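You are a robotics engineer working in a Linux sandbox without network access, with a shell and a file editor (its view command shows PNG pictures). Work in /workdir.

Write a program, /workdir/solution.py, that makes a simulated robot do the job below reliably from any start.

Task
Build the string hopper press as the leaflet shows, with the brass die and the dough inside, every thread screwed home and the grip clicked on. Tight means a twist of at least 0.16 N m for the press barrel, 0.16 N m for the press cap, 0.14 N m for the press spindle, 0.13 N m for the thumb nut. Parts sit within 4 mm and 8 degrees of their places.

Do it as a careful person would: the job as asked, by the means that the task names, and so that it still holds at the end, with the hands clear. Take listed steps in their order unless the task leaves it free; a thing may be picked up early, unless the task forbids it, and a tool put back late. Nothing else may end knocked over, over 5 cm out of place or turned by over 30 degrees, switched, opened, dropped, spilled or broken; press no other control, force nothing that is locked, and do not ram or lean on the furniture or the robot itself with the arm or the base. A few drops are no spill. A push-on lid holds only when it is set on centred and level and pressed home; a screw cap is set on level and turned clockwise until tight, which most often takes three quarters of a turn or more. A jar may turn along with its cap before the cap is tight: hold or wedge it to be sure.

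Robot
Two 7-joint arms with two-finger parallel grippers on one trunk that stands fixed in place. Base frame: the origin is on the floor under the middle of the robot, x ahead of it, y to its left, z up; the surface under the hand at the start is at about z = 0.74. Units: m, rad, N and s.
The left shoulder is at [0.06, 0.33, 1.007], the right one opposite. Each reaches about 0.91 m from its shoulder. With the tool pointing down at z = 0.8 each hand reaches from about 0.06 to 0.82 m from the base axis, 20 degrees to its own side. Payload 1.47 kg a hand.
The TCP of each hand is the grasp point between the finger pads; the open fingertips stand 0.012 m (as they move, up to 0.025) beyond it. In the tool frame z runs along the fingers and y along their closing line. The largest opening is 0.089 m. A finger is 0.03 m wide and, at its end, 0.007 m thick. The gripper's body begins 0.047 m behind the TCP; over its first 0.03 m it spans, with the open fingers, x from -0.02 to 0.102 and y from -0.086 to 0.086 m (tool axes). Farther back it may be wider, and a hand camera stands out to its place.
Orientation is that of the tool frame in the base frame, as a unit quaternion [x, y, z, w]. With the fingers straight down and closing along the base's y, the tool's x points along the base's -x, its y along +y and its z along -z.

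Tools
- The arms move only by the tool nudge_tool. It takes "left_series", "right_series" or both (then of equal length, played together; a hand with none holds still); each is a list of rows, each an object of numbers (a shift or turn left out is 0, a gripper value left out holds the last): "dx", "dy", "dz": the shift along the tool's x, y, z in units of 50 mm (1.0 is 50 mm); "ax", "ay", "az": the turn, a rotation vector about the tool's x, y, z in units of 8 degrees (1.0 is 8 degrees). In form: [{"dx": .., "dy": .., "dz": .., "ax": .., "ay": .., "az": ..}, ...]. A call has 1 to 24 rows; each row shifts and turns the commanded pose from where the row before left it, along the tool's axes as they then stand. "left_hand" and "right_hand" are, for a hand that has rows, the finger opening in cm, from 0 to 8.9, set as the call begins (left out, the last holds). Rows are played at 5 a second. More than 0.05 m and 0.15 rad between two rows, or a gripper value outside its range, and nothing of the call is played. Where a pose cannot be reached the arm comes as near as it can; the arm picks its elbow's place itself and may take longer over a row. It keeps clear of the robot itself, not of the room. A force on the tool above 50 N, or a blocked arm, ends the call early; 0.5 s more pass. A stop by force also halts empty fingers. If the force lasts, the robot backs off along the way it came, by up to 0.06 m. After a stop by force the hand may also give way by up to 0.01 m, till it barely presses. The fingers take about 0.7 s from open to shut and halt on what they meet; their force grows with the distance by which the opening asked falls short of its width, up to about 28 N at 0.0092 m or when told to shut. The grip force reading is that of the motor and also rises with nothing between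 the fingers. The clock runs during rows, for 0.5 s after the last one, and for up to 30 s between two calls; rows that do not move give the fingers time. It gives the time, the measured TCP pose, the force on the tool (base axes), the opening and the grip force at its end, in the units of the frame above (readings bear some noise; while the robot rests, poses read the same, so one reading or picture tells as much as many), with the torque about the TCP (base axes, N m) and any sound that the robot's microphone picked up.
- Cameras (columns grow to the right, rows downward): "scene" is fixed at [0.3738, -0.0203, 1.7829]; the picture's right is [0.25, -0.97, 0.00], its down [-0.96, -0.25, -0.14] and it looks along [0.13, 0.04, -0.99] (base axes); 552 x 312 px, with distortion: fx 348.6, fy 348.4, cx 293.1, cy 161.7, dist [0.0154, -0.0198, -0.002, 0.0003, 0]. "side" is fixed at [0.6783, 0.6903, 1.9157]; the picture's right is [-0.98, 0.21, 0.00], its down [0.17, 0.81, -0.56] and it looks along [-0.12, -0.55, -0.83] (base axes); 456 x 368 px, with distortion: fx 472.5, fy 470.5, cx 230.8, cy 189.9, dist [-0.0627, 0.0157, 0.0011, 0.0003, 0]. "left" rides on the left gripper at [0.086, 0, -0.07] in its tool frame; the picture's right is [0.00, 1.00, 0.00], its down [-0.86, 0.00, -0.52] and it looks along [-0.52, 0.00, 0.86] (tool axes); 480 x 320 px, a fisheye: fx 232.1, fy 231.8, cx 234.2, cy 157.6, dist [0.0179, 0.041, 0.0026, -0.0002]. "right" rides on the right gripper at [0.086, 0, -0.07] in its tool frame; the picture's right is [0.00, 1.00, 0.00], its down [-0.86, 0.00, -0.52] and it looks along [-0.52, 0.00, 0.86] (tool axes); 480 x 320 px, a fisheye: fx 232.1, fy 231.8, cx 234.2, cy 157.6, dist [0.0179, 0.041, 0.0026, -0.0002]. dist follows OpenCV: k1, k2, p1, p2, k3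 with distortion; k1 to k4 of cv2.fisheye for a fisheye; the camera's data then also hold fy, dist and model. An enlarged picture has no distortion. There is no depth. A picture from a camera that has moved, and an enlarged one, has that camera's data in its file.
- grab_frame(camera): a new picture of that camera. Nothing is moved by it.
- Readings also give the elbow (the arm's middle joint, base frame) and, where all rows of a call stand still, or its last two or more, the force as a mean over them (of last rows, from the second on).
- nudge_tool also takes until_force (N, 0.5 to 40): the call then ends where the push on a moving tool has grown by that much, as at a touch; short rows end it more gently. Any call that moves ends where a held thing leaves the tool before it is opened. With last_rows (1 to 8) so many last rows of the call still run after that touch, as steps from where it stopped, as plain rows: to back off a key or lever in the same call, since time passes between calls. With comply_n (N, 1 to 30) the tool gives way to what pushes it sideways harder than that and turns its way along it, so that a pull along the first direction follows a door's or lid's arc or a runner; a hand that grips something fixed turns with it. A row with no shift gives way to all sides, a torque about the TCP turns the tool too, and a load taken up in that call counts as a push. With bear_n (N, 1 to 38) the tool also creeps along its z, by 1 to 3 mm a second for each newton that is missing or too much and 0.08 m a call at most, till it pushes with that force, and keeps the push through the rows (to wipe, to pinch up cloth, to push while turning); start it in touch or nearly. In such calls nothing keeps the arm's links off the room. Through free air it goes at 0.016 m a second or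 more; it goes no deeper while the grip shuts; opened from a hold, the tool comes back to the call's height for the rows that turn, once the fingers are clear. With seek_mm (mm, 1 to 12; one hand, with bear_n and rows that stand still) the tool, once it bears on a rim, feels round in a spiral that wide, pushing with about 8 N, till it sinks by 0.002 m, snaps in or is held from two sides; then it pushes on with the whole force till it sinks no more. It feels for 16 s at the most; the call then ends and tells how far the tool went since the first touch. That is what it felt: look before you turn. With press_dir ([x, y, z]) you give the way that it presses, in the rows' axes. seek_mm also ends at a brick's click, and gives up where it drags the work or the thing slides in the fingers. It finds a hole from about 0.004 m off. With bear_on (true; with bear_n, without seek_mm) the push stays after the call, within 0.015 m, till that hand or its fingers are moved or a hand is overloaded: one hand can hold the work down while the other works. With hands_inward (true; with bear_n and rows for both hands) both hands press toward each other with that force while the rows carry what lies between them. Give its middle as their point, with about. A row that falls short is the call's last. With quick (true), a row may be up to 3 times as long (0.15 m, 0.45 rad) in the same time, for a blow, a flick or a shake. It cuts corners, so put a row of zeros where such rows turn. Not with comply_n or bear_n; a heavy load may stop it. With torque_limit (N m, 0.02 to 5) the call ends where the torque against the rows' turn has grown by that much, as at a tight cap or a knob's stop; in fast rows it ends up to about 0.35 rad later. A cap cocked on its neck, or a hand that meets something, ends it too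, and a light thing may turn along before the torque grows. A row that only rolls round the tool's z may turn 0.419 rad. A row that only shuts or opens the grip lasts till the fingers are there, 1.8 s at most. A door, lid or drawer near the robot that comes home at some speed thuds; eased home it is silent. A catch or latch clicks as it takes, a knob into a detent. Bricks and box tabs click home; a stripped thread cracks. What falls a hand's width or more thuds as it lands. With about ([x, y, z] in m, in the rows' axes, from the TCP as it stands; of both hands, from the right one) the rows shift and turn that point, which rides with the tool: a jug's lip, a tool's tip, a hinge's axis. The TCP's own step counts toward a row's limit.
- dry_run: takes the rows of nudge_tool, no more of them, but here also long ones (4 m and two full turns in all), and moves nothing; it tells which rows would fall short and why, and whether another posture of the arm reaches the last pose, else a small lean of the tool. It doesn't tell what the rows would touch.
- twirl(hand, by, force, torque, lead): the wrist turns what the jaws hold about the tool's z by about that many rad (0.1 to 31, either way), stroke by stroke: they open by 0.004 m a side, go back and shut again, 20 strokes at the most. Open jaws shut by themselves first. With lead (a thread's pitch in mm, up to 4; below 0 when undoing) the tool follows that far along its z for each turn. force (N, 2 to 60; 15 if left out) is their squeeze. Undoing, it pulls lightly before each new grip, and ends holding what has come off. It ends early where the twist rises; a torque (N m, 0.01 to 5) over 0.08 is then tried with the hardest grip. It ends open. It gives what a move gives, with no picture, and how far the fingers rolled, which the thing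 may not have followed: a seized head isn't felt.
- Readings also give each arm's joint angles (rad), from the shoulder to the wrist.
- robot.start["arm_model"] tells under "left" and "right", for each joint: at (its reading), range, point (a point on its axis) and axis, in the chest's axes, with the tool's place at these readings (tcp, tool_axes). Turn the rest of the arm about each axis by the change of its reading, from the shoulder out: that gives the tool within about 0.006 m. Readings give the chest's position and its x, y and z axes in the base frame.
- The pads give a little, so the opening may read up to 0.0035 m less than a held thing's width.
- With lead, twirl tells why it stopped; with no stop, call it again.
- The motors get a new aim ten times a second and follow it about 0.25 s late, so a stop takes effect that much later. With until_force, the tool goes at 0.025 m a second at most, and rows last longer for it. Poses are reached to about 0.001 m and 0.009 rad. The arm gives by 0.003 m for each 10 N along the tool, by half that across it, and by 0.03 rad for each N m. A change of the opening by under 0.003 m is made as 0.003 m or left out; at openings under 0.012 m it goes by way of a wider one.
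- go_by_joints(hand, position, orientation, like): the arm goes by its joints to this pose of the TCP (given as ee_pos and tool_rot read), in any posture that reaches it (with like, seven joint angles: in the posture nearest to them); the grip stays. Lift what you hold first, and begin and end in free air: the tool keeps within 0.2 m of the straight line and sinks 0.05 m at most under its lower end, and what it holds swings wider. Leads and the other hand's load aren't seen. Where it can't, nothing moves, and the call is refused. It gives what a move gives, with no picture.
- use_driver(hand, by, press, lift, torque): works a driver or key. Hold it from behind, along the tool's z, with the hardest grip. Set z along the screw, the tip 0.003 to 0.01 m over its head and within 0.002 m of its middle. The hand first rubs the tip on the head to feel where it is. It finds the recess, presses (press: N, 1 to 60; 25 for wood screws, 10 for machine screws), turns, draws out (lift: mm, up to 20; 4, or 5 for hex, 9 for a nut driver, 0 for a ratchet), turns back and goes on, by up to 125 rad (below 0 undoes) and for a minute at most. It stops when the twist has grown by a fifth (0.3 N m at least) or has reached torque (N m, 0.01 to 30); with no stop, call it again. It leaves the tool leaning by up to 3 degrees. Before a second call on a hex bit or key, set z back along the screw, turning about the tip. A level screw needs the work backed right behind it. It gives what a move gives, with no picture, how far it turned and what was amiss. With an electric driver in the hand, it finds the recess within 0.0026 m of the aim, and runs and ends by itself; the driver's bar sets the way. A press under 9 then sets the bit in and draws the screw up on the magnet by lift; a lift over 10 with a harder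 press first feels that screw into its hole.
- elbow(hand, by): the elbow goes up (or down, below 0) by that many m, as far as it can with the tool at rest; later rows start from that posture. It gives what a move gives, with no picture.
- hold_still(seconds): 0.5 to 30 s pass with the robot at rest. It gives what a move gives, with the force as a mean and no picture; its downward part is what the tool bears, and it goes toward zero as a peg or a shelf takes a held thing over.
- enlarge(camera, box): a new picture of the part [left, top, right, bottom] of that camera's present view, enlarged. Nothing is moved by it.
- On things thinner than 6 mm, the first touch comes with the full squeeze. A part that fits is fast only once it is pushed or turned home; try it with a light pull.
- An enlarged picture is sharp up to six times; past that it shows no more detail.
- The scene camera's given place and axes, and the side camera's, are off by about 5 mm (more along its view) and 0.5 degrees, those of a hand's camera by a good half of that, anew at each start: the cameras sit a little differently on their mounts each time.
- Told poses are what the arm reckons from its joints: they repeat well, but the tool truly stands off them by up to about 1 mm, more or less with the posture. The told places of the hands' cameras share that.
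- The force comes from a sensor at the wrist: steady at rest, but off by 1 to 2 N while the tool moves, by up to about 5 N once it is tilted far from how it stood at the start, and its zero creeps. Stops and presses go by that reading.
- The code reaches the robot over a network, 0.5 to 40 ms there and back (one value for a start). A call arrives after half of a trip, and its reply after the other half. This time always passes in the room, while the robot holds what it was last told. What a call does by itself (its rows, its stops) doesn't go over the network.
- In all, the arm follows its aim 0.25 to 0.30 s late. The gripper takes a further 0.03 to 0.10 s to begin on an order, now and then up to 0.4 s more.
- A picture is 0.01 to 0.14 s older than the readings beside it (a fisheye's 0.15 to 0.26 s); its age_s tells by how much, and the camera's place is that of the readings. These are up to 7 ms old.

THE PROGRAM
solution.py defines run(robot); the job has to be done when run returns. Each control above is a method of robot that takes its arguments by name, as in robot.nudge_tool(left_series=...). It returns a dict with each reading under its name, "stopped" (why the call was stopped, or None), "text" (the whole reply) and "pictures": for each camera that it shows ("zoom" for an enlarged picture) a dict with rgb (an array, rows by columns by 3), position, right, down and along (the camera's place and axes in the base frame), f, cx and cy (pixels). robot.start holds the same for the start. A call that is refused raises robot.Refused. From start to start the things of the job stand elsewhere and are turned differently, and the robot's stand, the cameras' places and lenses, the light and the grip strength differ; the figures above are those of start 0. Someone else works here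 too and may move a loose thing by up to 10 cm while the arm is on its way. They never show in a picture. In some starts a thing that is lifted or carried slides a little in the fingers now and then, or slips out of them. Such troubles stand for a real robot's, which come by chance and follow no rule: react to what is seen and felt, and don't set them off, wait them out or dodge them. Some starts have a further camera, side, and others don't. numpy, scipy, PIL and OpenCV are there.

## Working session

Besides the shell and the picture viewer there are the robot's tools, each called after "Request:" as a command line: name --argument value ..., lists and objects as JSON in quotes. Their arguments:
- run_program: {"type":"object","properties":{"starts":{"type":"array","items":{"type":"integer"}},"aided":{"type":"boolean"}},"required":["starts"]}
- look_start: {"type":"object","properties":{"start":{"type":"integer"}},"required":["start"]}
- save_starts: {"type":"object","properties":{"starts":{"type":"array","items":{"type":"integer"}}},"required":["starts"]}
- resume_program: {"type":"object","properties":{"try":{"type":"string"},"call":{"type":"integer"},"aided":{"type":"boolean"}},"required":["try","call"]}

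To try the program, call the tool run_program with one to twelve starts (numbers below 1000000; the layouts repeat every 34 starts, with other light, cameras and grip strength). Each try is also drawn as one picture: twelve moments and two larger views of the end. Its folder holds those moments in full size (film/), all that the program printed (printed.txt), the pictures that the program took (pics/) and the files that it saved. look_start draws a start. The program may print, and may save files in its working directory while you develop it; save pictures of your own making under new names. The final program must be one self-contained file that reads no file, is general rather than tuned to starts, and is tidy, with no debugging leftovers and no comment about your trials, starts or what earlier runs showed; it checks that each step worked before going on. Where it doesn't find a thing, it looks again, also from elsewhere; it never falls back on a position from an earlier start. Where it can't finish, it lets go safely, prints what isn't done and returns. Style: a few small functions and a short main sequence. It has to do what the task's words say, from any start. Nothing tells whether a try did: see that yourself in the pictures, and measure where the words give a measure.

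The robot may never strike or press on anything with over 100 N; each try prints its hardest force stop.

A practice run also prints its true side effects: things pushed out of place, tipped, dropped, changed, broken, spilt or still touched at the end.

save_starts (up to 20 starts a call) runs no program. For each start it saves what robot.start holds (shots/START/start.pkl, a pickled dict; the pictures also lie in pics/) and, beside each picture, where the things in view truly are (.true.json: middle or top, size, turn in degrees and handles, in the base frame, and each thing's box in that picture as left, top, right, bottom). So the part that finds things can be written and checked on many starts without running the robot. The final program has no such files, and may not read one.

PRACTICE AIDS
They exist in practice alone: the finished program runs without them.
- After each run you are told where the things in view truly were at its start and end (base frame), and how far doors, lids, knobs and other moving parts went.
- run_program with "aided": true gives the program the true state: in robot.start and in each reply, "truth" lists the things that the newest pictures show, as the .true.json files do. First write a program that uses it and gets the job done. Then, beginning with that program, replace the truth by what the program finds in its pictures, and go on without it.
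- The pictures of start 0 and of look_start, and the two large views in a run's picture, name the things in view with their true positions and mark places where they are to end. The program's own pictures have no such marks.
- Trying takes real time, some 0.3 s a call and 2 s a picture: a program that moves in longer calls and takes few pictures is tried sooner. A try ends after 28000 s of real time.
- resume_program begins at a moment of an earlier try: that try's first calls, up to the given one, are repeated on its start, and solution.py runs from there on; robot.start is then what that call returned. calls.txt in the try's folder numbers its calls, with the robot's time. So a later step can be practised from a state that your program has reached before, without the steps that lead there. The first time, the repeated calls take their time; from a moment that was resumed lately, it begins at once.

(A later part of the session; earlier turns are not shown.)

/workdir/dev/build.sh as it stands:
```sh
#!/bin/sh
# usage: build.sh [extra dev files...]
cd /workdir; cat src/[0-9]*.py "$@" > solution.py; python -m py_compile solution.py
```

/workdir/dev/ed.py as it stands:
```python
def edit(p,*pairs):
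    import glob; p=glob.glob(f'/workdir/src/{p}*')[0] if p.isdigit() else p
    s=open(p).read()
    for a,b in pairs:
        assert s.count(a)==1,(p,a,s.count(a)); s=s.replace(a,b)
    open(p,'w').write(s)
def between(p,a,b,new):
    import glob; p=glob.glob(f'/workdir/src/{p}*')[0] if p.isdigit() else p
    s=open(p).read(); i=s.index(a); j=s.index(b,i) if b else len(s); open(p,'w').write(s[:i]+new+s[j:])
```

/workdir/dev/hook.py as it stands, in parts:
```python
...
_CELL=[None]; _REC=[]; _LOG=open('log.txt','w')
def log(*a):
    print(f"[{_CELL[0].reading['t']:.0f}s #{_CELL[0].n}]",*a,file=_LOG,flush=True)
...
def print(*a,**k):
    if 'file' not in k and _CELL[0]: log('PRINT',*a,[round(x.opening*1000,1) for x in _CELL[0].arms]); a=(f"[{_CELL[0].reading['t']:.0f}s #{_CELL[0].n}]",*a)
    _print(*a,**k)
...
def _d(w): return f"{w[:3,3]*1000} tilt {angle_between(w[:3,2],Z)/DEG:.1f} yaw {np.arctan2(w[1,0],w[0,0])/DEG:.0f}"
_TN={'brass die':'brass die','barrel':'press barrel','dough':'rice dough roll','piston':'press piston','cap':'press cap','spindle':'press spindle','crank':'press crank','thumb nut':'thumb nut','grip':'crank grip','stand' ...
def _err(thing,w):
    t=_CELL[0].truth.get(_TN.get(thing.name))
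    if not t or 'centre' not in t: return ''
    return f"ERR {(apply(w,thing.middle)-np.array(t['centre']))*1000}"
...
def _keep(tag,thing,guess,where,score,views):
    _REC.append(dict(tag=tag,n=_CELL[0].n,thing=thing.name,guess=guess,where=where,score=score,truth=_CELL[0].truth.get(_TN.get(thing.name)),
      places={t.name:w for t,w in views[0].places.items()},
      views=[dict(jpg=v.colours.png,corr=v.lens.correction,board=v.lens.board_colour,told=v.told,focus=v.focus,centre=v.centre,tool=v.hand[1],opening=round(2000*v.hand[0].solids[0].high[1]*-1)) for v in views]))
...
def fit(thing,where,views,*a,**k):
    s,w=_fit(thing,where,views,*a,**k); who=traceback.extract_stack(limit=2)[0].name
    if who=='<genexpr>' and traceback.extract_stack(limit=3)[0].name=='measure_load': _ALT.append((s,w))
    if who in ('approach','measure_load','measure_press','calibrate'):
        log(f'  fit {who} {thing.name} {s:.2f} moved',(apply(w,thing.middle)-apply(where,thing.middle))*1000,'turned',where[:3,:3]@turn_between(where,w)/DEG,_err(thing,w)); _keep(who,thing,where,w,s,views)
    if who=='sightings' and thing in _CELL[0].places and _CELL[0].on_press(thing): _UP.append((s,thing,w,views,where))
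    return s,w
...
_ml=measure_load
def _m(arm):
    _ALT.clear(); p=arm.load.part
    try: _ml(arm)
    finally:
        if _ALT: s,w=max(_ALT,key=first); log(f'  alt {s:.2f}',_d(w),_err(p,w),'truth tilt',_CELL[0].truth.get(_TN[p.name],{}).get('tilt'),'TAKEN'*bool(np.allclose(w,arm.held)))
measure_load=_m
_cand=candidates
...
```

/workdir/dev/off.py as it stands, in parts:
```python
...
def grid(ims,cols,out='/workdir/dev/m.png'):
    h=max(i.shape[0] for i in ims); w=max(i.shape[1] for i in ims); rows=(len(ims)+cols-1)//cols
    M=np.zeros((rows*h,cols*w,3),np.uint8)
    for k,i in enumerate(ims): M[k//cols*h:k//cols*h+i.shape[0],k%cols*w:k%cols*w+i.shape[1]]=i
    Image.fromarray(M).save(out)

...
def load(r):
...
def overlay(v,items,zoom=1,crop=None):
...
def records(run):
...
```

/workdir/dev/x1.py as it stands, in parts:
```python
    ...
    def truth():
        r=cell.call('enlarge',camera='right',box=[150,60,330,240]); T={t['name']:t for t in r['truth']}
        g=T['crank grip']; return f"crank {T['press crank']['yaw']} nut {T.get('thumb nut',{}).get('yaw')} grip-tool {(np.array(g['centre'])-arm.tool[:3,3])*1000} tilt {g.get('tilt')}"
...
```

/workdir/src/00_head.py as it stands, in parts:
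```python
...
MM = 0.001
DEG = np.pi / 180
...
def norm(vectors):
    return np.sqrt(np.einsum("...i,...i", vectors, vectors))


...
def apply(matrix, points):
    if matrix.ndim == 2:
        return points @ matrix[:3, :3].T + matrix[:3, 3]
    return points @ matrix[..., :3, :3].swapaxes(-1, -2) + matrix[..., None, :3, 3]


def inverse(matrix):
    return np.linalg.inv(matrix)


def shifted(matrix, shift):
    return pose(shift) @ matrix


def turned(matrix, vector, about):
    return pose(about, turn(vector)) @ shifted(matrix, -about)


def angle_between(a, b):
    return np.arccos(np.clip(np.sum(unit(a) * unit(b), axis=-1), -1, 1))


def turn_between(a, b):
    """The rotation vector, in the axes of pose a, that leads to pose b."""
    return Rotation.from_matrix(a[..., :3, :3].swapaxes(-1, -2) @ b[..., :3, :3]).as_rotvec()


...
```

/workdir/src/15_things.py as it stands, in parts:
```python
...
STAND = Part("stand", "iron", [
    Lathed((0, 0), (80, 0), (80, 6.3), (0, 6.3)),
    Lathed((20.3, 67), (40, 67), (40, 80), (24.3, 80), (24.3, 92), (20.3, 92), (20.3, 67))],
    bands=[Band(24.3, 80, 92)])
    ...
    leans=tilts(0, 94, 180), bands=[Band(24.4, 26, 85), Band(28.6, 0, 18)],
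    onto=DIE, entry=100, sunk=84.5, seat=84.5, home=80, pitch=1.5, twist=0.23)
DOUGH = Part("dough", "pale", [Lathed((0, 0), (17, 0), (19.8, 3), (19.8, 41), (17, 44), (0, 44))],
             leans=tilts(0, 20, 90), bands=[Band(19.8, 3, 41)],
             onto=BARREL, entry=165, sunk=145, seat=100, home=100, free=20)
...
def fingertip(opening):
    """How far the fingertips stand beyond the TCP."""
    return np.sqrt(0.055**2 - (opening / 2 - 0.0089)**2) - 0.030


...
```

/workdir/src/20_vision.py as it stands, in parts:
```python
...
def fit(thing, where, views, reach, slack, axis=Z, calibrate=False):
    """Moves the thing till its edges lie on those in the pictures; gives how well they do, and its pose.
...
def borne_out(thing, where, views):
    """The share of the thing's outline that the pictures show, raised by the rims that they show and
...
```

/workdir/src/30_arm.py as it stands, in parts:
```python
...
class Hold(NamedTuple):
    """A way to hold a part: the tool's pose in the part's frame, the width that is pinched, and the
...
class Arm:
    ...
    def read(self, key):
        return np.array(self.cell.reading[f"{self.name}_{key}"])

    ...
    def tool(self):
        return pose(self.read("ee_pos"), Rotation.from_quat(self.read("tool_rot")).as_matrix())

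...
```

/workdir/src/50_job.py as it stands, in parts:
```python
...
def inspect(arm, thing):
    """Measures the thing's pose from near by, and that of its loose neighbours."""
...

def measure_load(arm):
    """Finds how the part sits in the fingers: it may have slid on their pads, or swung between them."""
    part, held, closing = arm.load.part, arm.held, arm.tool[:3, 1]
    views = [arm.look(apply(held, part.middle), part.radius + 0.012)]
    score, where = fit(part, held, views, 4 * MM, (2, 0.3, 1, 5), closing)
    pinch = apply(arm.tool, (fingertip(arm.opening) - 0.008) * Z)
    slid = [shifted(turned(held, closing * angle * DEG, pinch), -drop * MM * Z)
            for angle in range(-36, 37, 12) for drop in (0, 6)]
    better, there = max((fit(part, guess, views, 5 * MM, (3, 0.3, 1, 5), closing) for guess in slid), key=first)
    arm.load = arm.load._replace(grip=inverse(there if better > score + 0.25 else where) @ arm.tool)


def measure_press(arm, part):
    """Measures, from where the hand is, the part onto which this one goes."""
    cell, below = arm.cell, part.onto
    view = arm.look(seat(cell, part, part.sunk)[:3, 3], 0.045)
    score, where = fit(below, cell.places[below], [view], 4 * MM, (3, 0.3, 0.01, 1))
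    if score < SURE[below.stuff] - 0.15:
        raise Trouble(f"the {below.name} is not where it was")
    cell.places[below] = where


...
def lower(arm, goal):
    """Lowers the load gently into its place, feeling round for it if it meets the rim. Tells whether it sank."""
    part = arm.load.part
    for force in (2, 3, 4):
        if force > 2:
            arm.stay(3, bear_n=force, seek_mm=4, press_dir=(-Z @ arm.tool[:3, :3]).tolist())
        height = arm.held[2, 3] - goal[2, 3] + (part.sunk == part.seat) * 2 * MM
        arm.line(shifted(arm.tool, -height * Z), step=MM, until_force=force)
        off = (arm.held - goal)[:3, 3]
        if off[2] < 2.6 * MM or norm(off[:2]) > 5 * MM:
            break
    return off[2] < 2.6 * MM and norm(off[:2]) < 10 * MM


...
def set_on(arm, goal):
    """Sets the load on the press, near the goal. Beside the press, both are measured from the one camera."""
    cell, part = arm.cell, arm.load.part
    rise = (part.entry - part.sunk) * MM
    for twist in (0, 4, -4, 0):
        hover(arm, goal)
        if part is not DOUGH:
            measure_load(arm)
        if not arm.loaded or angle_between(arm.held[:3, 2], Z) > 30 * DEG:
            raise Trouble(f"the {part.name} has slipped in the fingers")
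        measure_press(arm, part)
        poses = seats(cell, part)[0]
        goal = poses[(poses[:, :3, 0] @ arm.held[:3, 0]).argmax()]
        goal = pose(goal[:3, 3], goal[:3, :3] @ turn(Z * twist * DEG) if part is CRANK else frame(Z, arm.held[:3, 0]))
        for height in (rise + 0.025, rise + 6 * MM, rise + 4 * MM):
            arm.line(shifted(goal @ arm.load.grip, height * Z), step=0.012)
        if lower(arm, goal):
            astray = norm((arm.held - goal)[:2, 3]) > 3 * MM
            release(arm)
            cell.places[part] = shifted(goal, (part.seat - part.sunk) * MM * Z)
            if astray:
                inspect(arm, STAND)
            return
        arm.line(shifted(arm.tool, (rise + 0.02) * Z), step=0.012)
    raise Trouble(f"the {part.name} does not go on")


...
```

View /workdir/dev/m.png

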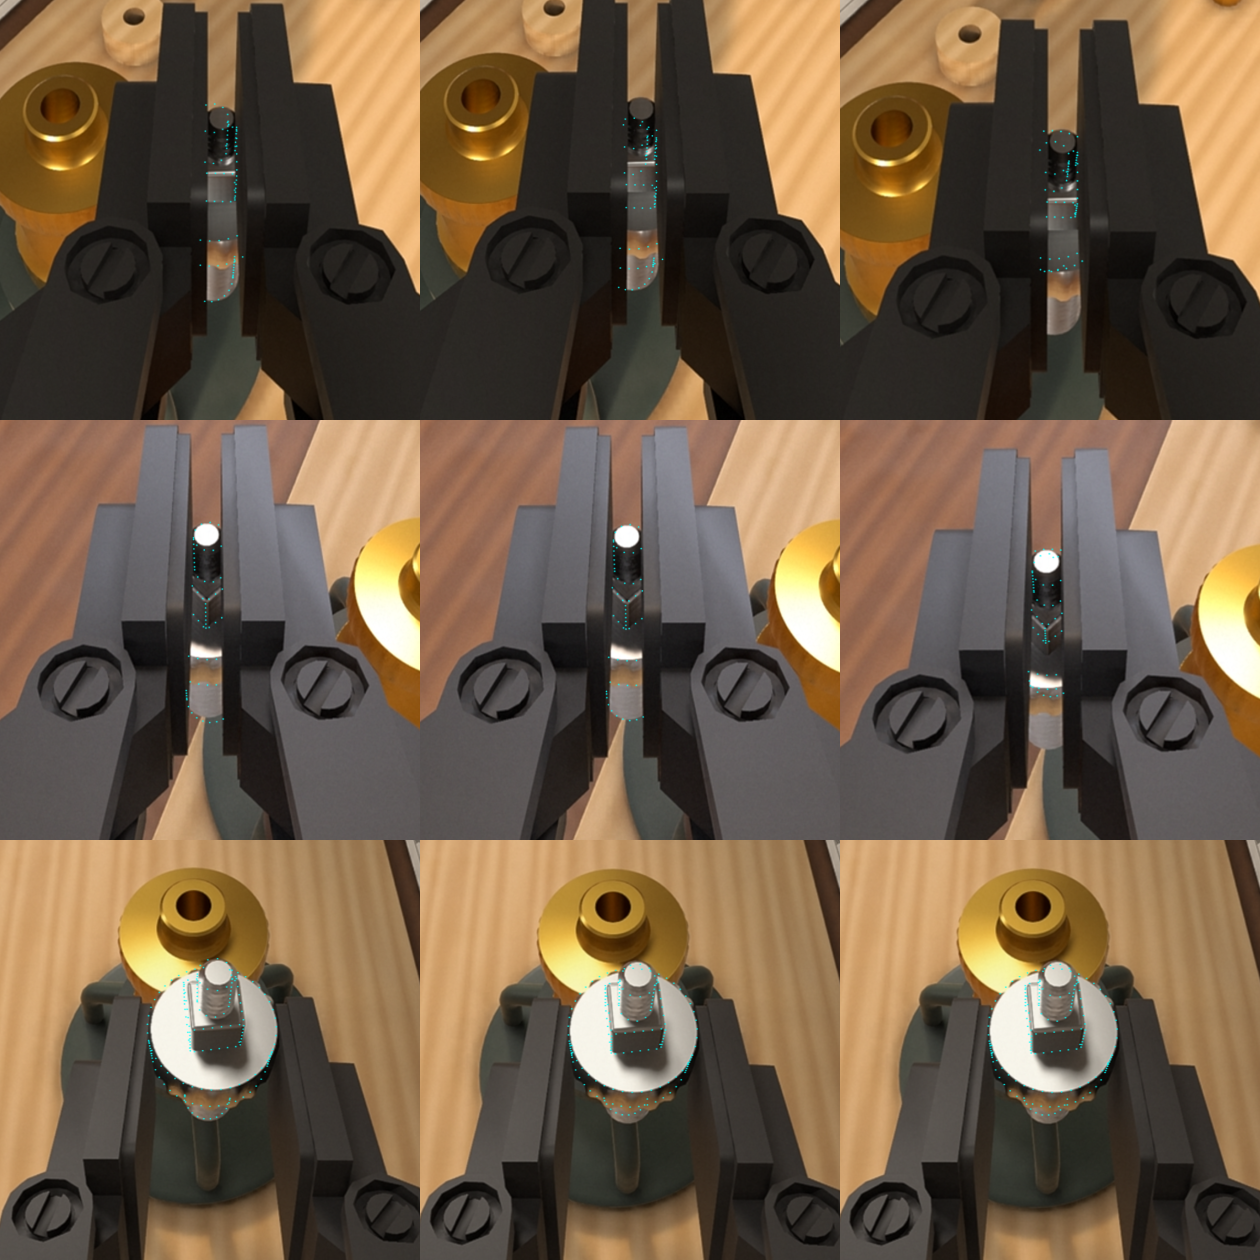

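```bash
cd /workdir && python - <<'EOF'
import glob,re,collections,numpy as np
D=collections.defaultdict(list); M=collections.defaultdict(list)
for f in sorted(glob.glob('runs/0[23][80]_start*/log.txt')):
    part=None
    for l in open(f):
        m=re.search(r'\] mount (.*)',l)
        if m: part=m.group(1)
        m=re.search(r'lower \w+ (\w+) off \[(.*?)\]',l)
        if m:
            v=np.array(m.group(2).split(),float); D[part].append(f"{np.hypot(*v[:2]):.1f}/{v[2]:.1f}{'' if m.group(1)=='True' else 'F'}")
        m=re.search(r'fit measure_load .*? (-?[\d.]+) moved \[(.*?)\] turned \[(.*?)\] ERR \[(.*?)\]',l)
        if m and '030' in f:
            a,b,c=[np.array(m.group(k).split(),float) for k in (2,3,4)]; M[part].append(f"{np.linalg.norm(a):.1f},{np.linalg.norm(b):.0f}d,e{np.hypot(*c[:2]):.1f}({np.hypot(*(c-a)[:2]):.1f})")
for k,v in D.items(): print(k,' '.join(v))
print()
for k,v in M.items(): print(k,'  '.join(v))
EOF
```

```text
brass die 1.0/-0.6 0.7/-0.7 0.4/-0.6 0.3/-0.8 0.5/-0.8 0.5/-0.1 0.4/-0.4 0.5/-0.1 0.4/0.2 0.3/-0.0 0.4/-0.1 0.6/-0.4 0.5/-0.6
barrel 1.6/2.0 0.4/2.1 1.0/1.8 0.5/2.2 0.8/1.4 0.4/6.0F 0.5/2.4 0.6/2.3 0.4/2.2 0.6/2.2 0.4/2.2 1.3/3.4F 1.1/2.3 1.6/2.4 0.9/1.7
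dough 0.6/-0.4 0.2/0.5 0.3/0.5 1.0/-0.3 0.3/0.3 0.7/-0.4 0.2/-1.0 0.8/0.8 0.4/-0.1 0.4/1.2 0.2/0.2 0.0/-0.1 0.2/-1.1
piston 0.2/-0.9 0.7/0.1 0.2/0.0 0.4/-0.4 0.4/0.2 0.1/-0.1 0.5/0.1 0.2/-0.3 0.5/-0.1 0.2/0.7 0.1/-0.0 0.1/-0.1 0.1/0.9
cap 0.3/-0.1 0.4/-0.2 0.2/0.1 0.8/0.6 0.6/0.1 0.2/-0.7 0.8/0.1 0.2/0.1 0.4/0.2 0.8/1.0 0.2/0.1 0.6/-0.2 1.7/2.4
spindle 0.4/-0.2 0.2/0.1 0.9/1.0 0.1/0.8 0.4/-3.1 0.8/-3.0 0.4/-0.4 0.3/0.5 0.5/0.8 0.7/-1.1 0.6/-0.8 0.9/-0.7 4.8/-2.9 1.1/-0.9
crank 0.3/-0.0 0.2/-0.3 0.3/-0.1 0.7/0.9 0.2/-0.3 0.8/-0.2 0.4/0.0 0.5/0.9 1.2/0.9 0.3/0.7 0.4/-0.1 0.7/-0.2 0.2/-0.1
thumb nut 0.6/-0.1 0.8/-0.3 0.3/-0.1 0.7/-1.9 0.5/-2.7 0.6/-0.6 0.4/-0.6 0.3/-0.6 0.4/-0.1 1.0/-0.4 0.5/1.7 0.5/-0.2 0.2/-0.7
grip 0.5/-0.2 0.1/0.0 0.4/0.1 0.7/0.6 5.2/-5.3 5.2/5.8F 3.9/-0.1 1.7/-0.6 0.3/0.4 0.6/0.4 0.4/-0.3 1.2/-2.5 1.3/-1.0 1.8/-1.7

brass die 0.6,0d,e1.5(1.5)  0.3,0d,e1.1(1.1)  2.5,0d,e0.4(0.1)  0.6,0d,e0.2(0.4)  0.9,0d,e0.5(0.4)  0.6,1d,e0.2(0.8)  0.4,0d,e1.3(1.3)
barrel 0.5,0d,e0.1(0.4)  0.3,1d,e0.8(0.5)  0.7,1d,e0.8(1.0)  0.3,1d,e0.6(0.8)  0.4,1d,e0.9(0.6)  0.4,0d,e0.7(0.8)  1.8,0d,e0.9(2.7)  0.5,3d,e0.6(0.7)
piston 0.7,0d,e0.7(0.1)  0.7,0d,e1.5(1.2)  1.2,2d,e0.6(0.6)  0.5,1d,e0.0(0.0)  1.1,0d,e1.3(0.5)  0.8,0d,e0.6(0.2)  0.6,1d,e0.9(1.0)
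cap 0.4,0d,e1.0(1.3)  0.1,1d,e1.1(1.1)  0.2,1d,e0.5(0.4)  0.5,1d,e0.2(0.2)  0.5,1d,e0.2(0.7)  0.4,0d,e0.1(0.4)  4.0,0d,e2.2(1.7)
spindle 0.3,0d,e0.6(0.7)  0.8,2d,e1.1(1.0)  0.3,0d,e1.1(1.1)  0.2,1d,e0.8(0.9)  0.7,1d,e0.6(0.8)  0.4,1d,e0.8(1.1)  1.9,4d,e3.1(1.5)  0.8,2d,e0.9(0.4)
crank 0.9,1d,e0.7(0.4)  0.4,0d,e0.6(0.5)  1.5,3d,e0.6(1.7)  0.3,0d,e0.1(0.1)  0.5,0d,e0.7(0.6)  0.2,1d,e0.6(0.7)  0.1,0d,e0.3(0.4)
thumb nut 0.4,0d,e0.3(0.2)  0.4,0d,e0.6(0.9)  0.2,0d,e0.4(0.4)  0.2,1d,e1.0(1.2)  1.0,4d,e0.9(0.8)  0.3,1d,e0.8(1.1)  0.4,0d,e1.1(1.0)
grip 1.2,4d,e1.3(0.9)  0.3,1d,e1.4(1.2)  0.4,1d,e0.3(0.6)  0.2,1d,e1.1(1.0)  0.3,1d,e0.9(0.9)  0.7,4d,e0.6(0.5)  1.0,3d,e0.9(0.3)
```

```bash
cd /workdir && for s in 22 25 28 30 32 33 12; do sed -n '/mount barrel/,/mount dough/p' runs/030_start$s/log.txt | grep -E "lower|upright|seek" | cut -c1-150; done; sed -n '/mount cap/,/mount spindle/p' runs/030_start12/log.txt | cut -c1-180;  sed -n '/mount cap/,/mount spindle/p' runs/030_start33/log.txt | cut -c1-180 | grep -E "load|alt|lower|upright|plan_hold"; grep -h "measure_load brass" runs/030*/log.txt
```

```text
[198s #123]   seek ['the left tool went since the first touch: [0.0002, 0.0005, 0.0001]']
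[199s #124] lower left True off [-0.2  0.3  2.2] force [ 0.9  0.  -2.2] cpu 0
[212s #133]   upright barrel 0.97 [583.2  54.5 835.5] tilt 0.0 yaw -29 ERR [ 0.2  0.6 -1. ]
[313s #148]   upright barrel 0.98 [582.8  53.9 830.3] tilt 0.0 yaw -30 ERR [-0.2  0.9 -0.2]
[194s #117]   seek ['the left tool went since the first touch: [-0.0003, 0.0003, -0.0039]']
[195s #118] lower left True off [-0.3  0.5  2.2] force [ 0.2 -0.2 -1.2] cpu 0
[205s #126]   upright barrel 0.99 [624.9 -40.8 836.1] tilt 0.1 yaw -31 ERR [-0.1  0.2 -0.4]
[296s #141]   upright barrel 1.04 [624.9 -40.5 830.1] tilt 0.1 yaw -31 ERR [-0.1  0.5 -0.4]
[185s #115] lower left True off [0.1 0.4 2.2] force [-0.4  0.5 -3.4] cpu 0
[197s #124]   upright barrel 0.99 [628.6 -45.5 835.6] tilt 0.1 yaw 121 ERR [-0.4 -0.5 -0.9]
[289s #139]   upright barrel 0.99 [628.4 -45.8 830.2] tilt 0.1 yaw 120 ERR [-0.5 -0.8 -0.3]
[192s #115]   seek ['the left tool went since the first touch: [-0.0014, 0.0006, 0.0008]']
[210s #117]   seek ['the left tool went since the first touch: [0.0015, -0.0014, 0.0003]']
[212s #118] lower left False off [-0.2  1.3  3.4] force [-2.   2.1 -1.4] cpu 0
[228s #128]   seek ['the left tool went since the first touch: [-0.0009, 0.0008, -0.0046]']
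[230s #129] lower left True off [-0.2  1.1  2.3] force [-0.1 -0.4 -3.4] cpu 0
[241s #138]   upright barrel 1.00 [598.3  15.5 835.9] tilt 0.1 yaw 150 ERR [ 0.2 -0.5 -0.6]
[330s #153]   upright barrel 1.03 [597.8  15.6 829.9] tilt 0.1 yaw 151 ERR [-0.2 -0.3 -0.6]
[185s #115]   seek ['the left tool went since the first touch: [-0.0015, 0.0001, -0.0051]']
[186s #116] lower left True off [-1.6 -0.   2.4] force [ 0.5  0.1 -2.3] cpu 0
[197s #125]   upright barrel 0.98 [594.1  23.7 835.9] tilt 0.1 yaw -28 ERR [ 0.1  0.7 -0.6]
[287s #140]   upright barrel 1.00 [594.2  23.8 830. ] tilt 0.1 yaw -30 ERR [ 0.2  0.8 -0.5]
[156s #99] lower left True off [ 0.8 -0.4  1.7] force [-0.3  2.7 -2.9] cpu 0
[168s #109]   upright barrel 0.97 [614.6 -63.3 836.5] tilt 0.1 yaw -27 ERR [ 0.6 -0.2  0. ]
[268s #124]   upright barrel 0.97 [614.4 -63.1 830.1] tilt 0.0 yaw -26 ERR [ 0.4 -0.1 -0.4]
[200s #124] lower left True off [0.6 0.2 2.3] force [ 0.1 -1.3 -3.4] cpu 0
[211s #133]   upright barrel 0.99 [604.4  12.5 836.1] tilt 0.1 yaw 150 ERR [ 0.3  0.5 -0.4]
[302s #148]   upright barrel 1.01 [604.4  12.3 830.4] tilt 0.1 yaw 150 ERR [ 0.4  0.4 -0.1]
[397s #212] mount cap
[407s #219]   seen cap [1.03, 0.06, 0.15, 0.11, 0.07, 0.09, 0.22, 1.03, 1.03, 1.03, 0.31, 0.17, 0.11] [ 598.6 -149.9  749.4] tilt 0.0 yaw -27 moved [-2.3 -0.5  0.4] ERR [-0.3  0.1 
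[407s #219] plan_hold right cap cost 1.0 w 24/36 lean 0 slant 0 tip [-0.   0.  20.2] cpu 6
[407s #219] plan_seat right [604.3  12.3 908.7] tilt 0.0 yaw 90 cpu 0
[420s #223]   fit approach cap 0.99 moved [-0.4  0.3 -0. ] turned [-0.1  0.   0. ] ERR [-0.8  0.4 -0.8]
[425s #226] grasp right w 22.8 f 27.7 cpu 0
[426s #227] plan_seat right [604.3  12.3 908.7] tilt 0.0 yaw -0 cpu 0
[426s #227] set_on right
[430s #231]   fit measure_load cap 0.68 moved [-0.3 -0.2  0.1] turned [-0.1 -0.2 -0. ] ERR [ 0.9  0.4 -0.6]
[430s #231]   alt 0.68 [578.9  37.3 944.7] tilt 0.1 yaw -0 ERR [ 0.9  0.3 -0.5] truth tilt 0 
[430s #232]   fit measure_press barrel 0.90 moved [ 0.   0.4 -0. ] turned [ 0. -0. -0.] ERR [ 0.3  0.7 -0. ]
[438s #236]   stop nudge_tool stopped in row 12 (right hand): the force on the tool change
[438s #236] lower right True off [ 0.7 -0.3  0.1] force [ 2.5  1.7 -1.9] cpu 0
[447s #244]   seen cap [0.89, 0.26] [603.8  12.4 908.8] tilt 0.1 yaw 2 moved [-0.5 -0.3  0.1] ERR [-0.2  0.5 -0.4]
[447s #244]   upright cap 0.90 [603.9  12.5 908.4] tilt 0.0 yaw -1 ERR [-0.1  0.5 -0.8]
[447s #244] screw cap
[454s #249]   fit approach cap 0.75 moved [ 0.2 -0.2 -0. ] turned [0. 0. 0.] ERR [ 0.1  0.3 -0.8]
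[518s #252]    ['fingers rolled: 18.5']
[538s #253]   stop twirl the twist at the wrist rose to the torque asked for
[538s #253]    ['fingers rolled: 0.175', 'stopped: the twist at the wrist rose to the torque asked for']
[546s #260]   seen cap [0.91, 0.23] [604.3  12.3 902.5] tilt 0.3 yaw 1 moved [0.3 0.1 0.4] ERR [-0.6  0.4 -0.7]
[546s #260]   upright cap 0.91 [604.4  12.4 902.9] tilt 0.1 yaw -0 ERR [-0.6  0.4 -0.3]
[546s #260] mount spindle
[372s #196] plan_hold right cap cost 0.8 w 24/36 lean 0 slant 0 tip [-0.   0.  20.2] cpu 7
[394s #208]   fit measure_load cap 0.69 moved [ 0.9  0.2 -3.9] turned [-0.3 -0.1 -0. ] ERR [1.1 1.9 1.8]
[394s #208]   alt 0.89 [588.7 -88.6 937.9] tilt 0.3 yaw -176 ERR [-0.3  1.4 -1.3] truth tilt 0 
[405s #215] lower right True off [1.3 1.1 2.4] force [ 0.5  0.1 -2.3] cpu 0
[414s #223]   upright cap 0.91 [613.8 -62.3 908. ] tilt 0.1 yaw -176 ERR [-0.2  0.7 -1.2]
[510s #238]   upright cap 0.90 [614.1 -62.7 902.1] tilt 0.0 yaw -177 ERR [ 0.1  0.3 -1.1]
[144s #87]   fit measure_load brass die 0.89 moved [ 0.5  0.1 -0.4] turned [ 0.3 -0.2 -0. ] ERR [-0.1  1.5 -0.6]
[136s #86]   fit measure_load brass die 0.78 moved [ 0.1  0.  -0.3] turned [-0.1  0.1 -0. ] ERR [ 0.3  1.1 -1. ]
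[131s #79]   fit measure_load brass die 0.88 moved [-0.  -0.4 -2.5] turned [-0.4  0.1 -0. ] ERR [-0.1 -0.4 -0.9]
[125s #77]   fit measure_load brass die 0.82 moved [ 0.   0.5 -0.3] turned [ 0.3 -0.1 -0. ] ERR [ 0.2  0.1 -0.9]
[115s #75]   fit measure_load brass die 0.88 moved [-0.8  0.1 -0.3] turned [0.1 0.  0. ] ERR [-0.5 -0.2 -0.7]
[123s #76]   fit measure_load brass die 0.92 moved [-0.  -0.6  0.1] turned [-0.7  0.3  0. ] ERR [ 0.   0.2 -1.1]
[96s #59]   fit measure_load brass die 0.91 moved [-0.3  0.3 -0.1] turned [ 0.2 -0.  -0. ] ERR [ 0.8  1.  -0.4]
```

```bash
cd /workdir && python - <<'EOF'
import pickle
for s in (30,22,25,28,32,33,12):
    R=pickle.load(open(f'runs/030_start{s}/rec.pkl','rb')); print('==',s)
    out=[]
    for r in R:
        if r['thing'] in('thumb nut','crank','spindle') and r['truth'] and r['truth']['centre'][2]>0.93 and r['tag']!='measure_load': out.append(f"#{r['n']} {r['thing'][-5:]} {r['truth']['yaw']:.0f}")
    print('; '.join(out[2:]))
EOF
ls runs/030_start30; cat runs/030_start30/printed.txt
```

```text
== 30
#359 indle -51; #379 indle -51; #392 crank -141; #412 indle -51; #424 b nut -118; #428 b nut -118; #440 b nut -125; #446 crank -145; #468 crank -145; #499 b nut -126
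== 22
#356 indle -68; #376 indle -68; #389 crank 112; #410 indle -68; #422 b nut 28; #426 b nut 28; #437 b nut 35; #444 crank 110; #464 crank 110; #497 b nut 34
== 25
#330 indle -143; #349 indle -143; #364 crank -143; #386 indle -143; #398 b nut -103; #402 b nut -103; #413 b nut -98; #419 crank -144; #454 crank -144; #476 crank -144; #510 b nut -98
== 28
#323 indle -136; #344 indle -136; #358 crank 134; #400 indle -136; #414 b nut 154; #418 b nut 154; #431 b nut 145; #437 crank 129; #455 crank 129; #488 b nut 144
== 32
#325 indle -13; #346 indle -13; #359 crank 167; #377 indle -13; #389 b nut 164; #393 b nut 164; #405 b nut 152; #411 crank 161; #432 crank 161; #464 b nut 152
== 33
#349 indle 2; #368 indle 2; #381 crank -178; #401 indle 2; #413 b nut -175; #417 b nut -175; #429 b nut -171; #436 crank 178; #499 crank 178; #519 crank 178; #552 b nut -173
== 12
#308 indle 131; #330 indle 131; #344 crank -139; #363 indle 131; #375 b nut 151; #379 b nut 151; #390 b nut 157; #397 crank -142; #415 crank -142; #446 b nut 157
calls.txt
film
film.png
log.txt
pics
printed.txt
rec.pkl
solution.py
[347s #164] Trouble: the dough is not where it was
```

```bash
cd /workdir && python - <<'EOF'
import sys; sys.path.insert(0,'dev')
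from ed import *
between('50','def measure_load(','def measure_press(','''def measure_load(arm):
    """Finds how the part sits in the fingers: it may have slid on their pads, or swung between them.
    The further a pose is from the expected one, the more clearly the picture has to show it."""
    def belief(sighting):
        score, where = sighting
        return score - angle_between(where[:3, 2], held[:3, 2]) / (60 * DEG) - norm((where - held)[:3, 3]) / 0.1

    part, held, closing = arm.load.part, arm.held, arm.tool[:3, 1]
    views = [arm.look(apply(held, part.middle), part.radius + 0.012)]
    pinch = apply(arm.tool, (fingertip(arm.opening) - 0.008) * Z)
    slid = [shifted(turned(held, closing * angle * DEG, pinch), -drop * MM * Z)
            for angle in range(-24, 25, 12) for drop in (0, 5, 10)]
    where = max((fit(part, guess, views, 4 * MM, (2, 0.3, 1, 5), closing) for guess in slid), key=belief)[1]
    arm.load = arm.load._replace(grip=inverse(where) @ arm.tool)


''')
edit('15',('entry=100, sunk=84.5, seat=84.5, home=80','entry=100, sunk=86.5, seat=86.5, home=80'))
edit('50',('''        if off[2] < 2.6 * MM or norm(off[:2]) > 5 * MM:
            break
    return off[2] < 2.6 * MM and norm(off[:2]) < 10 * MM
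''','''        if off[2] < 2.6 * MM or norm(off[:2]) > 3.5 * MM:
            return norm(off[:2]) < 3.5 * MM
    return False
'''),
('''            astray = norm((arm.held - goal)[:2, 3]) > 3 * MM
''',''),
('''            if astray:
                inspect(arm, STAND)
''',''),
('''        if part is not DOUGH:
            measure_load(arm)
''','''        if part is not DOUGH and arm.opening > 9 * MM:  # else it is squeezed out of shape, or hidden by the fingers
            measure_load(arm)
'''))
EOF
export OMP_NUM_THREADS=1 OPENBLAS_NUM_THREADS=1; cat > dev/t7.py <<'EOF'
import sys; sys.path.insert(0,'/workdir/dev')
from off import *
import collections
D=collections.defaultdict(list)
for run in sorted(glob.glob('/workdir/runs/0[23][80]_start*')):
    for r in records(run.split('/')[-1]):
        if r['tag']!='measure_load' or r['thing'] is DOUGH or not r['truth']: continue
        v=r['views'][0]; part=r['thing']; held=r['guess']; tool=v.hand[1]
        class A:
            load=Hold(part,inverse(held)@tool,0,0); opening=2*-v.hand[0].solids[0].high[1]
            def look(s,*a): return v
        a=A(); a.held=held; a.tool=tool
        if a.opening<9*MM: continue
        measure_load(a); w=tool@inverse(a.load.grip)
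        e=(apply(w,part.middle)-r['truth']['centre'])*1000; e0=(apply(held,part.middle)-r['truth']['centre'])*1000
        t=r['truth'].get('tilt',0); t=min(t,180-t)
        flag=np.hypot(*e[:2])>1.8 or abs(e[2]+0.8)>1.8 or abs(angle_between(w[:3,2],Z)/DEG-t)>4 or norm(e0+[0,0,.8])>2.5
        D[part.name].append(np.hypot(*e[:2]))
        if flag: print(run[-11:],r['n'],part.name,'err',e.round(1),'expected err',e0.round(1),'tilt',round(angle_between(w[:3,2],Z)/DEG),'true',t)
for k,v in D.items(): print(k,len(v),np.mean(v).round(2),np.max(v).round(2))
EOF
timeout 550 python dev/t7.py
```

```text
Traceback (most recent call last):
  File "/workdir/dev/t7.py", line 6, in <module>
    for r in records(run.split('/')[-1]):
             ~~~~~~~^^^^^^^^^^^^^^^^^^^^
  File "/workdir/dev/off.py", line 50, in records
    R=pickle.load(open(glob.glob(f'/workdir/runs/*{run}/rec.pkl')[-1],'rb'))
                       ~~~~~~~~~~~~~~~~~~~~~~~~~~~~~~~~~~~~~~~~~~^^^^
IndexError: list index out of range
```

```bash
cd /workdir && python - <<'EOF'
import glob,re,numpy as np
for f in sorted(glob.glob('runs/0[23][6780]_start*/log.txt')):
    L=open(f).read().splitlines(); stand=None; part=None
    for i,l in enumerate(L):
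        m=re.search(r'\] mount (.*)',l)
        if m: part=m.group(1)
        m=re.search(r'plan_seat \w+ \[(.*?)\]',l)
        if m and part!='grip': stand=np.array(m.group(1).split(),float)[:2]
        if 'PRINT' in l and 'left the tool' in l:
            prev=[x for x in L[:i] if 'grasp' in x][-1]; seen0=[x for x in L[:i] if 'seen '+part in x][-1]
            nxt=[x for x in L[i:] if 'seen '+part in x]
            p0=np.array(re.search(r'\] \[(.*?)\] tilt',seen0).group(1).split(),float)
            if nxt:
                m=re.search(r'\] \[(.*?)\] tilt (\S+)',nxt[0]); p=np.array(m.group(1).split(),float)
                print(f[5:17],part,'grasp',prev[:12],'slip',l[:12],'from',p0,'to',p,'tilt',m.group(2),'r',None if stand is None else round(np.linalg.norm(p[:2]-stand)))
EOF
```

```text
026_start5/l dough grasp [429s #212]  slip [430s #213]  from [700.7 296.5 750.3] to [701.9 296.6 750. ] tilt 0.1 r 315
027_start16/ brass die grasp [96s #55] gr slip [100s #57] P from [521.6  88.7 748.8] to [375.1  47.6 753.4] tilt 179.6 r 255
027_start16/ brass die grasp [202s #104]  slip [208s #107]  from [381.4  50.9 753.6] to [381.9  53.9 754.2] tilt 179.9 r 251
027_start16/ brass die grasp [324s #160]  slip [327s #162]  from [380.6  50.6 754.4] to [378.2  51.6 753.6] tilt 179.8 r 253
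027_start16/ brass die grasp [390s #189]  slip [394s #191]  from [378.2  51.6 753.6] to [376.9  52.6 753.8] tilt 179.6 r 255
027_start31/ crank grasp [844s #379]  slip [847s #381]  from [ 697.5 -291.4  750.1] to [ 689.4 -245.4  749.6] tilt 0.2 r 255
028_start16/ thumb nut grasp [772s #348]  slip [776s #350]  from [ 653.3 -358.2  750.8] to [ 655.8 -342.4  749.8] tilt 0.3 r 297
028_start24/ grip grasp [928s #375]  slip [930s #377]  from [ 712.4 -316.8  750.4] to [ 604.  -411.   750.6] tilt 87.5 r 410
028_start9/l cap grasp [438s #226]  slip [439s #227]  from [ 682.7 -123.4  749.6] to [ 682.5 -123.4  749.7] tilt 0.3 r 133
030_start25/ grip grasp [1056s #434] slip [1060s #436] from [ 525.7 -188.2  760.8] to [467.8 -81.2 739.4] tilt 0.2 r 161
030_start33/ grip grasp [1119s #451] slip [1123s #453] from [ 661.4 -377.8  750.1] to [ 218.  -237.6  750.9] tilt 87.6 r 433
```

```bash
cd /workdir && export OMP_NUM_THREADS=1 OPENBLAS_NUM_THREADS=1; sed -i "s#for run in sorted(glob.glob('/workdir/runs/0\[23\]\[80\]_start\*')):#for run in sorted(glob.glob('/workdir/runs/028_start*')+glob.glob('/workdir/runs/030_start*')):#" dev/t7.py; timeout 550 python dev/t7.py
```

```text
028_start10 419 grip err [ 2.  -0.8 -2.8] expected err [ 0.5  0.4 -3.6] tilt 3 true 3
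028_start11 249 piston err [-1.9  0.2 -3.3] expected err [-0.3 -0.6 -0.1] tilt 3 true 0
028_start21 373 thumb nut err [ 1.1 -1.8 -3.3] expected err [-0.8 -0.9  0.6] tilt 1 true 0
028_start24 247 spindle err [-0.4 -0.5 -2.1] expected err [-3.5  1.8  0.7] tilt 7 true 7
/028_start9 121 barrel err [-0.3  0.2 -0.1] expected err [-0.2 -1.1  5.1] tilt 2 true 2
/028_start9 331 spindle err [ 0.4 -1.  -2.5] expected err [-1.6  1.4  0.6] tilt 6 true 5
/028_start9 483 grip err [ 1.9 -0.9 -1.3] expected err [ 0.2 -0.6 -1.8] tilt 7 true 1
/028_start9 494 grip err [ 4.2 -0.9 -9.3] expected err [  0.9  -0.6 -10.7] tilt 1 true 1
030_start25 193 piston err [-0.8 -0.3 -1.1] expected err [-0.1 -0.6  2.9] tilt 1 true 0
030_start30 411 thumb nut err [ 1.  -1.1 -5.9] expected err [ 0.7  0.4 -1.3] tilt 3 true 1
030_start32 109 barrel err [-0.2  0.9 -0.3] expected err [-0.3  2.7 -0. ] tilt 0 true 0
030_start33 208 cap err [-0.2  1.4 -1. ] expected err [0.1 1.7 5.7] tilt 0 true 0
brass die 13 0.9 1.55
barrel 15 0.74 1.6
piston 13 1.0 1.88
cap 13 0.66 1.43
spindle 12 0.76 1.11
crank 13 0.6 1.04
thumb nut 14 0.94 2.1
grip 14 1.23 4.33
```

```bash
cd /workdir && export OMP_NUM_THREADS=1 OPENBLAS_NUM_THREADS=1; sed -i 's#norm((where - held)\[:3, 3\]) / 0.1$#norm((where - held)[:3, 3]) / 0.04#' src/50_job.py; timeout 550 python dev/t7.py
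```

```text
028_start10 419 grip err [ 2.  -0.8 -2.8] expected err [ 0.5  0.4 -3.6] tilt 3 true 3
028_start11 249 piston err [-1.9  0.2 -3.3] expected err [-0.3 -0.6 -0.1] tilt 3 true 0
028_start24 247 spindle err [-2.   0.7  0.4] expected err [-3.5  1.8  0.7] tilt 2 true 7
/028_start9 121 barrel err [-0.3  0.2  0.1] expected err [-0.2 -1.1  5.1] tilt 2 true 2
/028_start9 331 spindle err [-0.5  0.1 -2.7] expected err [-1.6  1.4  0.6] tilt 0 true 5
/028_start9 483 grip err [ 1.9 -0.9 -3. ] expected err [ 0.2 -0.6 -1.8] tilt 0 true 1
/028_start9 494 grip err [  4.3  -0.9 -11.2] expected err [  0.9  -0.6 -10.7] tilt 6 true 1
030_start25 193 piston err [-0.8 -0.3 -1.1] expected err [-0.1 -0.6  2.9] tilt 1 true 0
030_start30 411 thumb nut err [ 1.  -1.1 -5.9] expected err [ 0.7  0.4 -1.3] tilt 3 true 1
030_start32 109 barrel err [-0.2  0.9 -0.3] expected err [-0.3  2.7 -0. ] tilt 0 true 0
030_start33 208 cap err [-0.2  1.4 -1. ] expected err [0.1 1.7 5.7] tilt 0 true 0
brass die 13 0.85 1.55
barrel 15 0.75 1.6
piston 13 1.0 1.88
cap 13 0.66 1.43
spindle 12 0.84 2.1
crank 13 0.6 1.04
thumb nut 14 0.87 1.65
grip 14 1.24 4.43
```

```bash
cd /workdir && export OMP_NUM_THREADS=1 OPENBLAS_NUM_THREADS=1; python - <<'EOF'
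import sys; sys.path.insert(0,'dev')
from ed import *
edit('50',('''        return score - angle_between(where[:3, 2], held[:3, 2]) / (60 * DEG) - norm((where - held)[:3, 3]) / 0.04
''','''        slide = norm(apply(where @ inverse(held), pinch) - pinch)
        return score - angle_between(where[:3, 2], held[:3, 2]) / (60 * DEG) - slide / 0.05
'''))
EOF
cat > dev/t8.py <<'EOF'
import sys; sys.path.insert(0,'/workdir/dev')
from off import *
ims=[]
for run,n in (('030_start30',411),('028_start11',249),('030_start33',208),('028_start9',331)):
    r=[r for r in records(run) if r['n']==n][0]; v=r['views'][0]; part=r['thing']; held=r['guess']; tool=v.hand[1]; closing=tool[:3,1]
    F=[fit(part,shifted(held,-d*MM*Z),[v],4*MM,(2,0.3,1,5),closing) for d in (0,5,10)]
    print(run,[(round(s,2),((apply(w,part.middle)-r['truth']['centre'])*1000).round(1).tolist()) for s,w in F], borne_out(part,held,[v]))
    ims+=[overlay(v,[(part,w)],2,crop=300) for w in (held,F[0][1],F[1][1])]
grid(ims,3)
EOF
timeout 200 python dev/t8.py
```

```text
030_start30 [(np.float64(0.5), [0.8, -0.3, -1.9]), (np.float64(0.59), [1.0, -1.1, -5.9]), (np.float64(0.43), [1.1, -2.2, -10.5])] 0.3869412568345248
028_start11 [(np.float64(0.43), [-1.3, -0.1, 0.2]), (np.float64(0.79), [-1.9, 0.2, -3.3]), (np.float64(0.19), [0.2, -0.7, -10.2])] 0.4991129952295397
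030_start33 [(np.float64(0.69), [1.1, 1.9, 1.8]), (np.float64(0.88), [-0.2, 1.4, -1.0]), (np.float64(0.87), [-0.5, 1.3, -1.8])] 0.29962794904251133
028_start9 [(np.float64(0.62), [-0.4, -0.0, 0.1]), (np.float64(0.55), [-0.5, 0.1, -2.7]), (np.float64(0.39), [0.6, -1.3, -8.1])] 0.4239566851403158
```

View /workdir/dev/m.png

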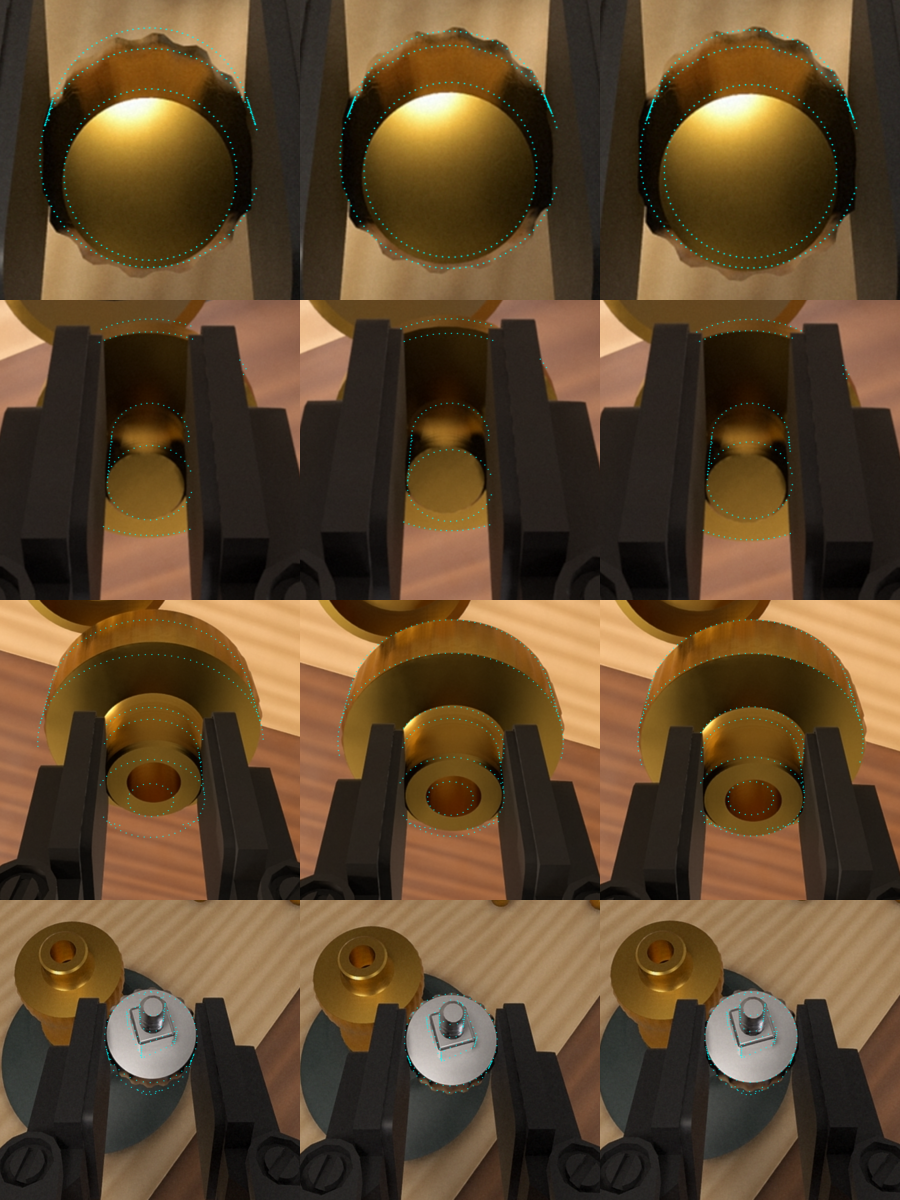

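```bash
cd /workdir && python - <<'EOF'
import sys; sys.path.insert(0,'dev')
from ed import *
edit('50',('(part.sunk == part.seat) * 2 * MM','(part.sunk == part.seat) * 7.5 * MM'),
('            return norm(off[:2]) < 3.5 * MM\n','            return norm(off[:2]) < 3.5 * MM and off[2] > -6.5 * MM\n'))
edit('dev/hook.py',("""    if who=='<genexpr>' and traceback.extract_stack(limit=3)[0].name=='measure_load': _ALT.append((s,w))
""","""    if who=='<genexpr>' and traceback.extract_stack(limit=3)[0].name=='measure_load': _ALT.append((s,w,views))
"""),
("""    _ALT.clear(); p=arm.load.part
    try: _ml(arm)
    finally:
        if _ALT: s,w=max(_ALT,key=first); log(f'  alt {s:.2f}',_d(w),_err(p,w),'truth tilt',_CELL[0].truth.get(_TN[p.name],{}).get('tilt'),'TAKEN'*bool(np.allclose(w,arm.held)))
""","""    _ALT.clear(); p=arm.load.part; h=arm.held
    _ml(arm); s,w,v=[a for a in _ALT if np.allclose(a[1],arm.held)][0]
    log(f'  fit measure_load {p.name} {s:.2f} moved',(apply(w,p.middle)-apply(h,p.middle))*1000,'turned',h[:3,:3]@turn_between(h,w)/DEG,_err(p,w),'truth tilt',_CELL[0].truth.get(_TN[p.name],{}).get('tilt')); _keep('measure_load',p,h,w,s,v)
"""))
EOF
sh dev/build.sh dev/hook.py; sed -n '/^def lower/,/^def hover/p' src/50_job.py
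```

```text
def lower(arm, goal):
    """Lowers the load gently into its place, feeling round for it if it meets the rim. Tells whether it sank."""
    part = arm.load.part
    for force in (2, 3, 4):
        if force > 2:
            arm.stay(3, bear_n=force, seek_mm=4, press_dir=(-Z @ arm.tool[:3, :3]).tolist())
        height = arm.held[2, 3] - goal[2, 3] + (part.sunk == part.seat) * 7.5 * MM
        arm.line(shifted(arm.tool, -height * Z), step=MM, until_force=force)
        off = (arm.held - goal)[:3, 3]
        if off[2] < 2.6 * MM or norm(off[:2]) > 3.5 * MM:
            return norm(off[:2]) < 3.5 * MM and off[2] > -6.5 * MM
    return False


def hover(arm, goal):
```

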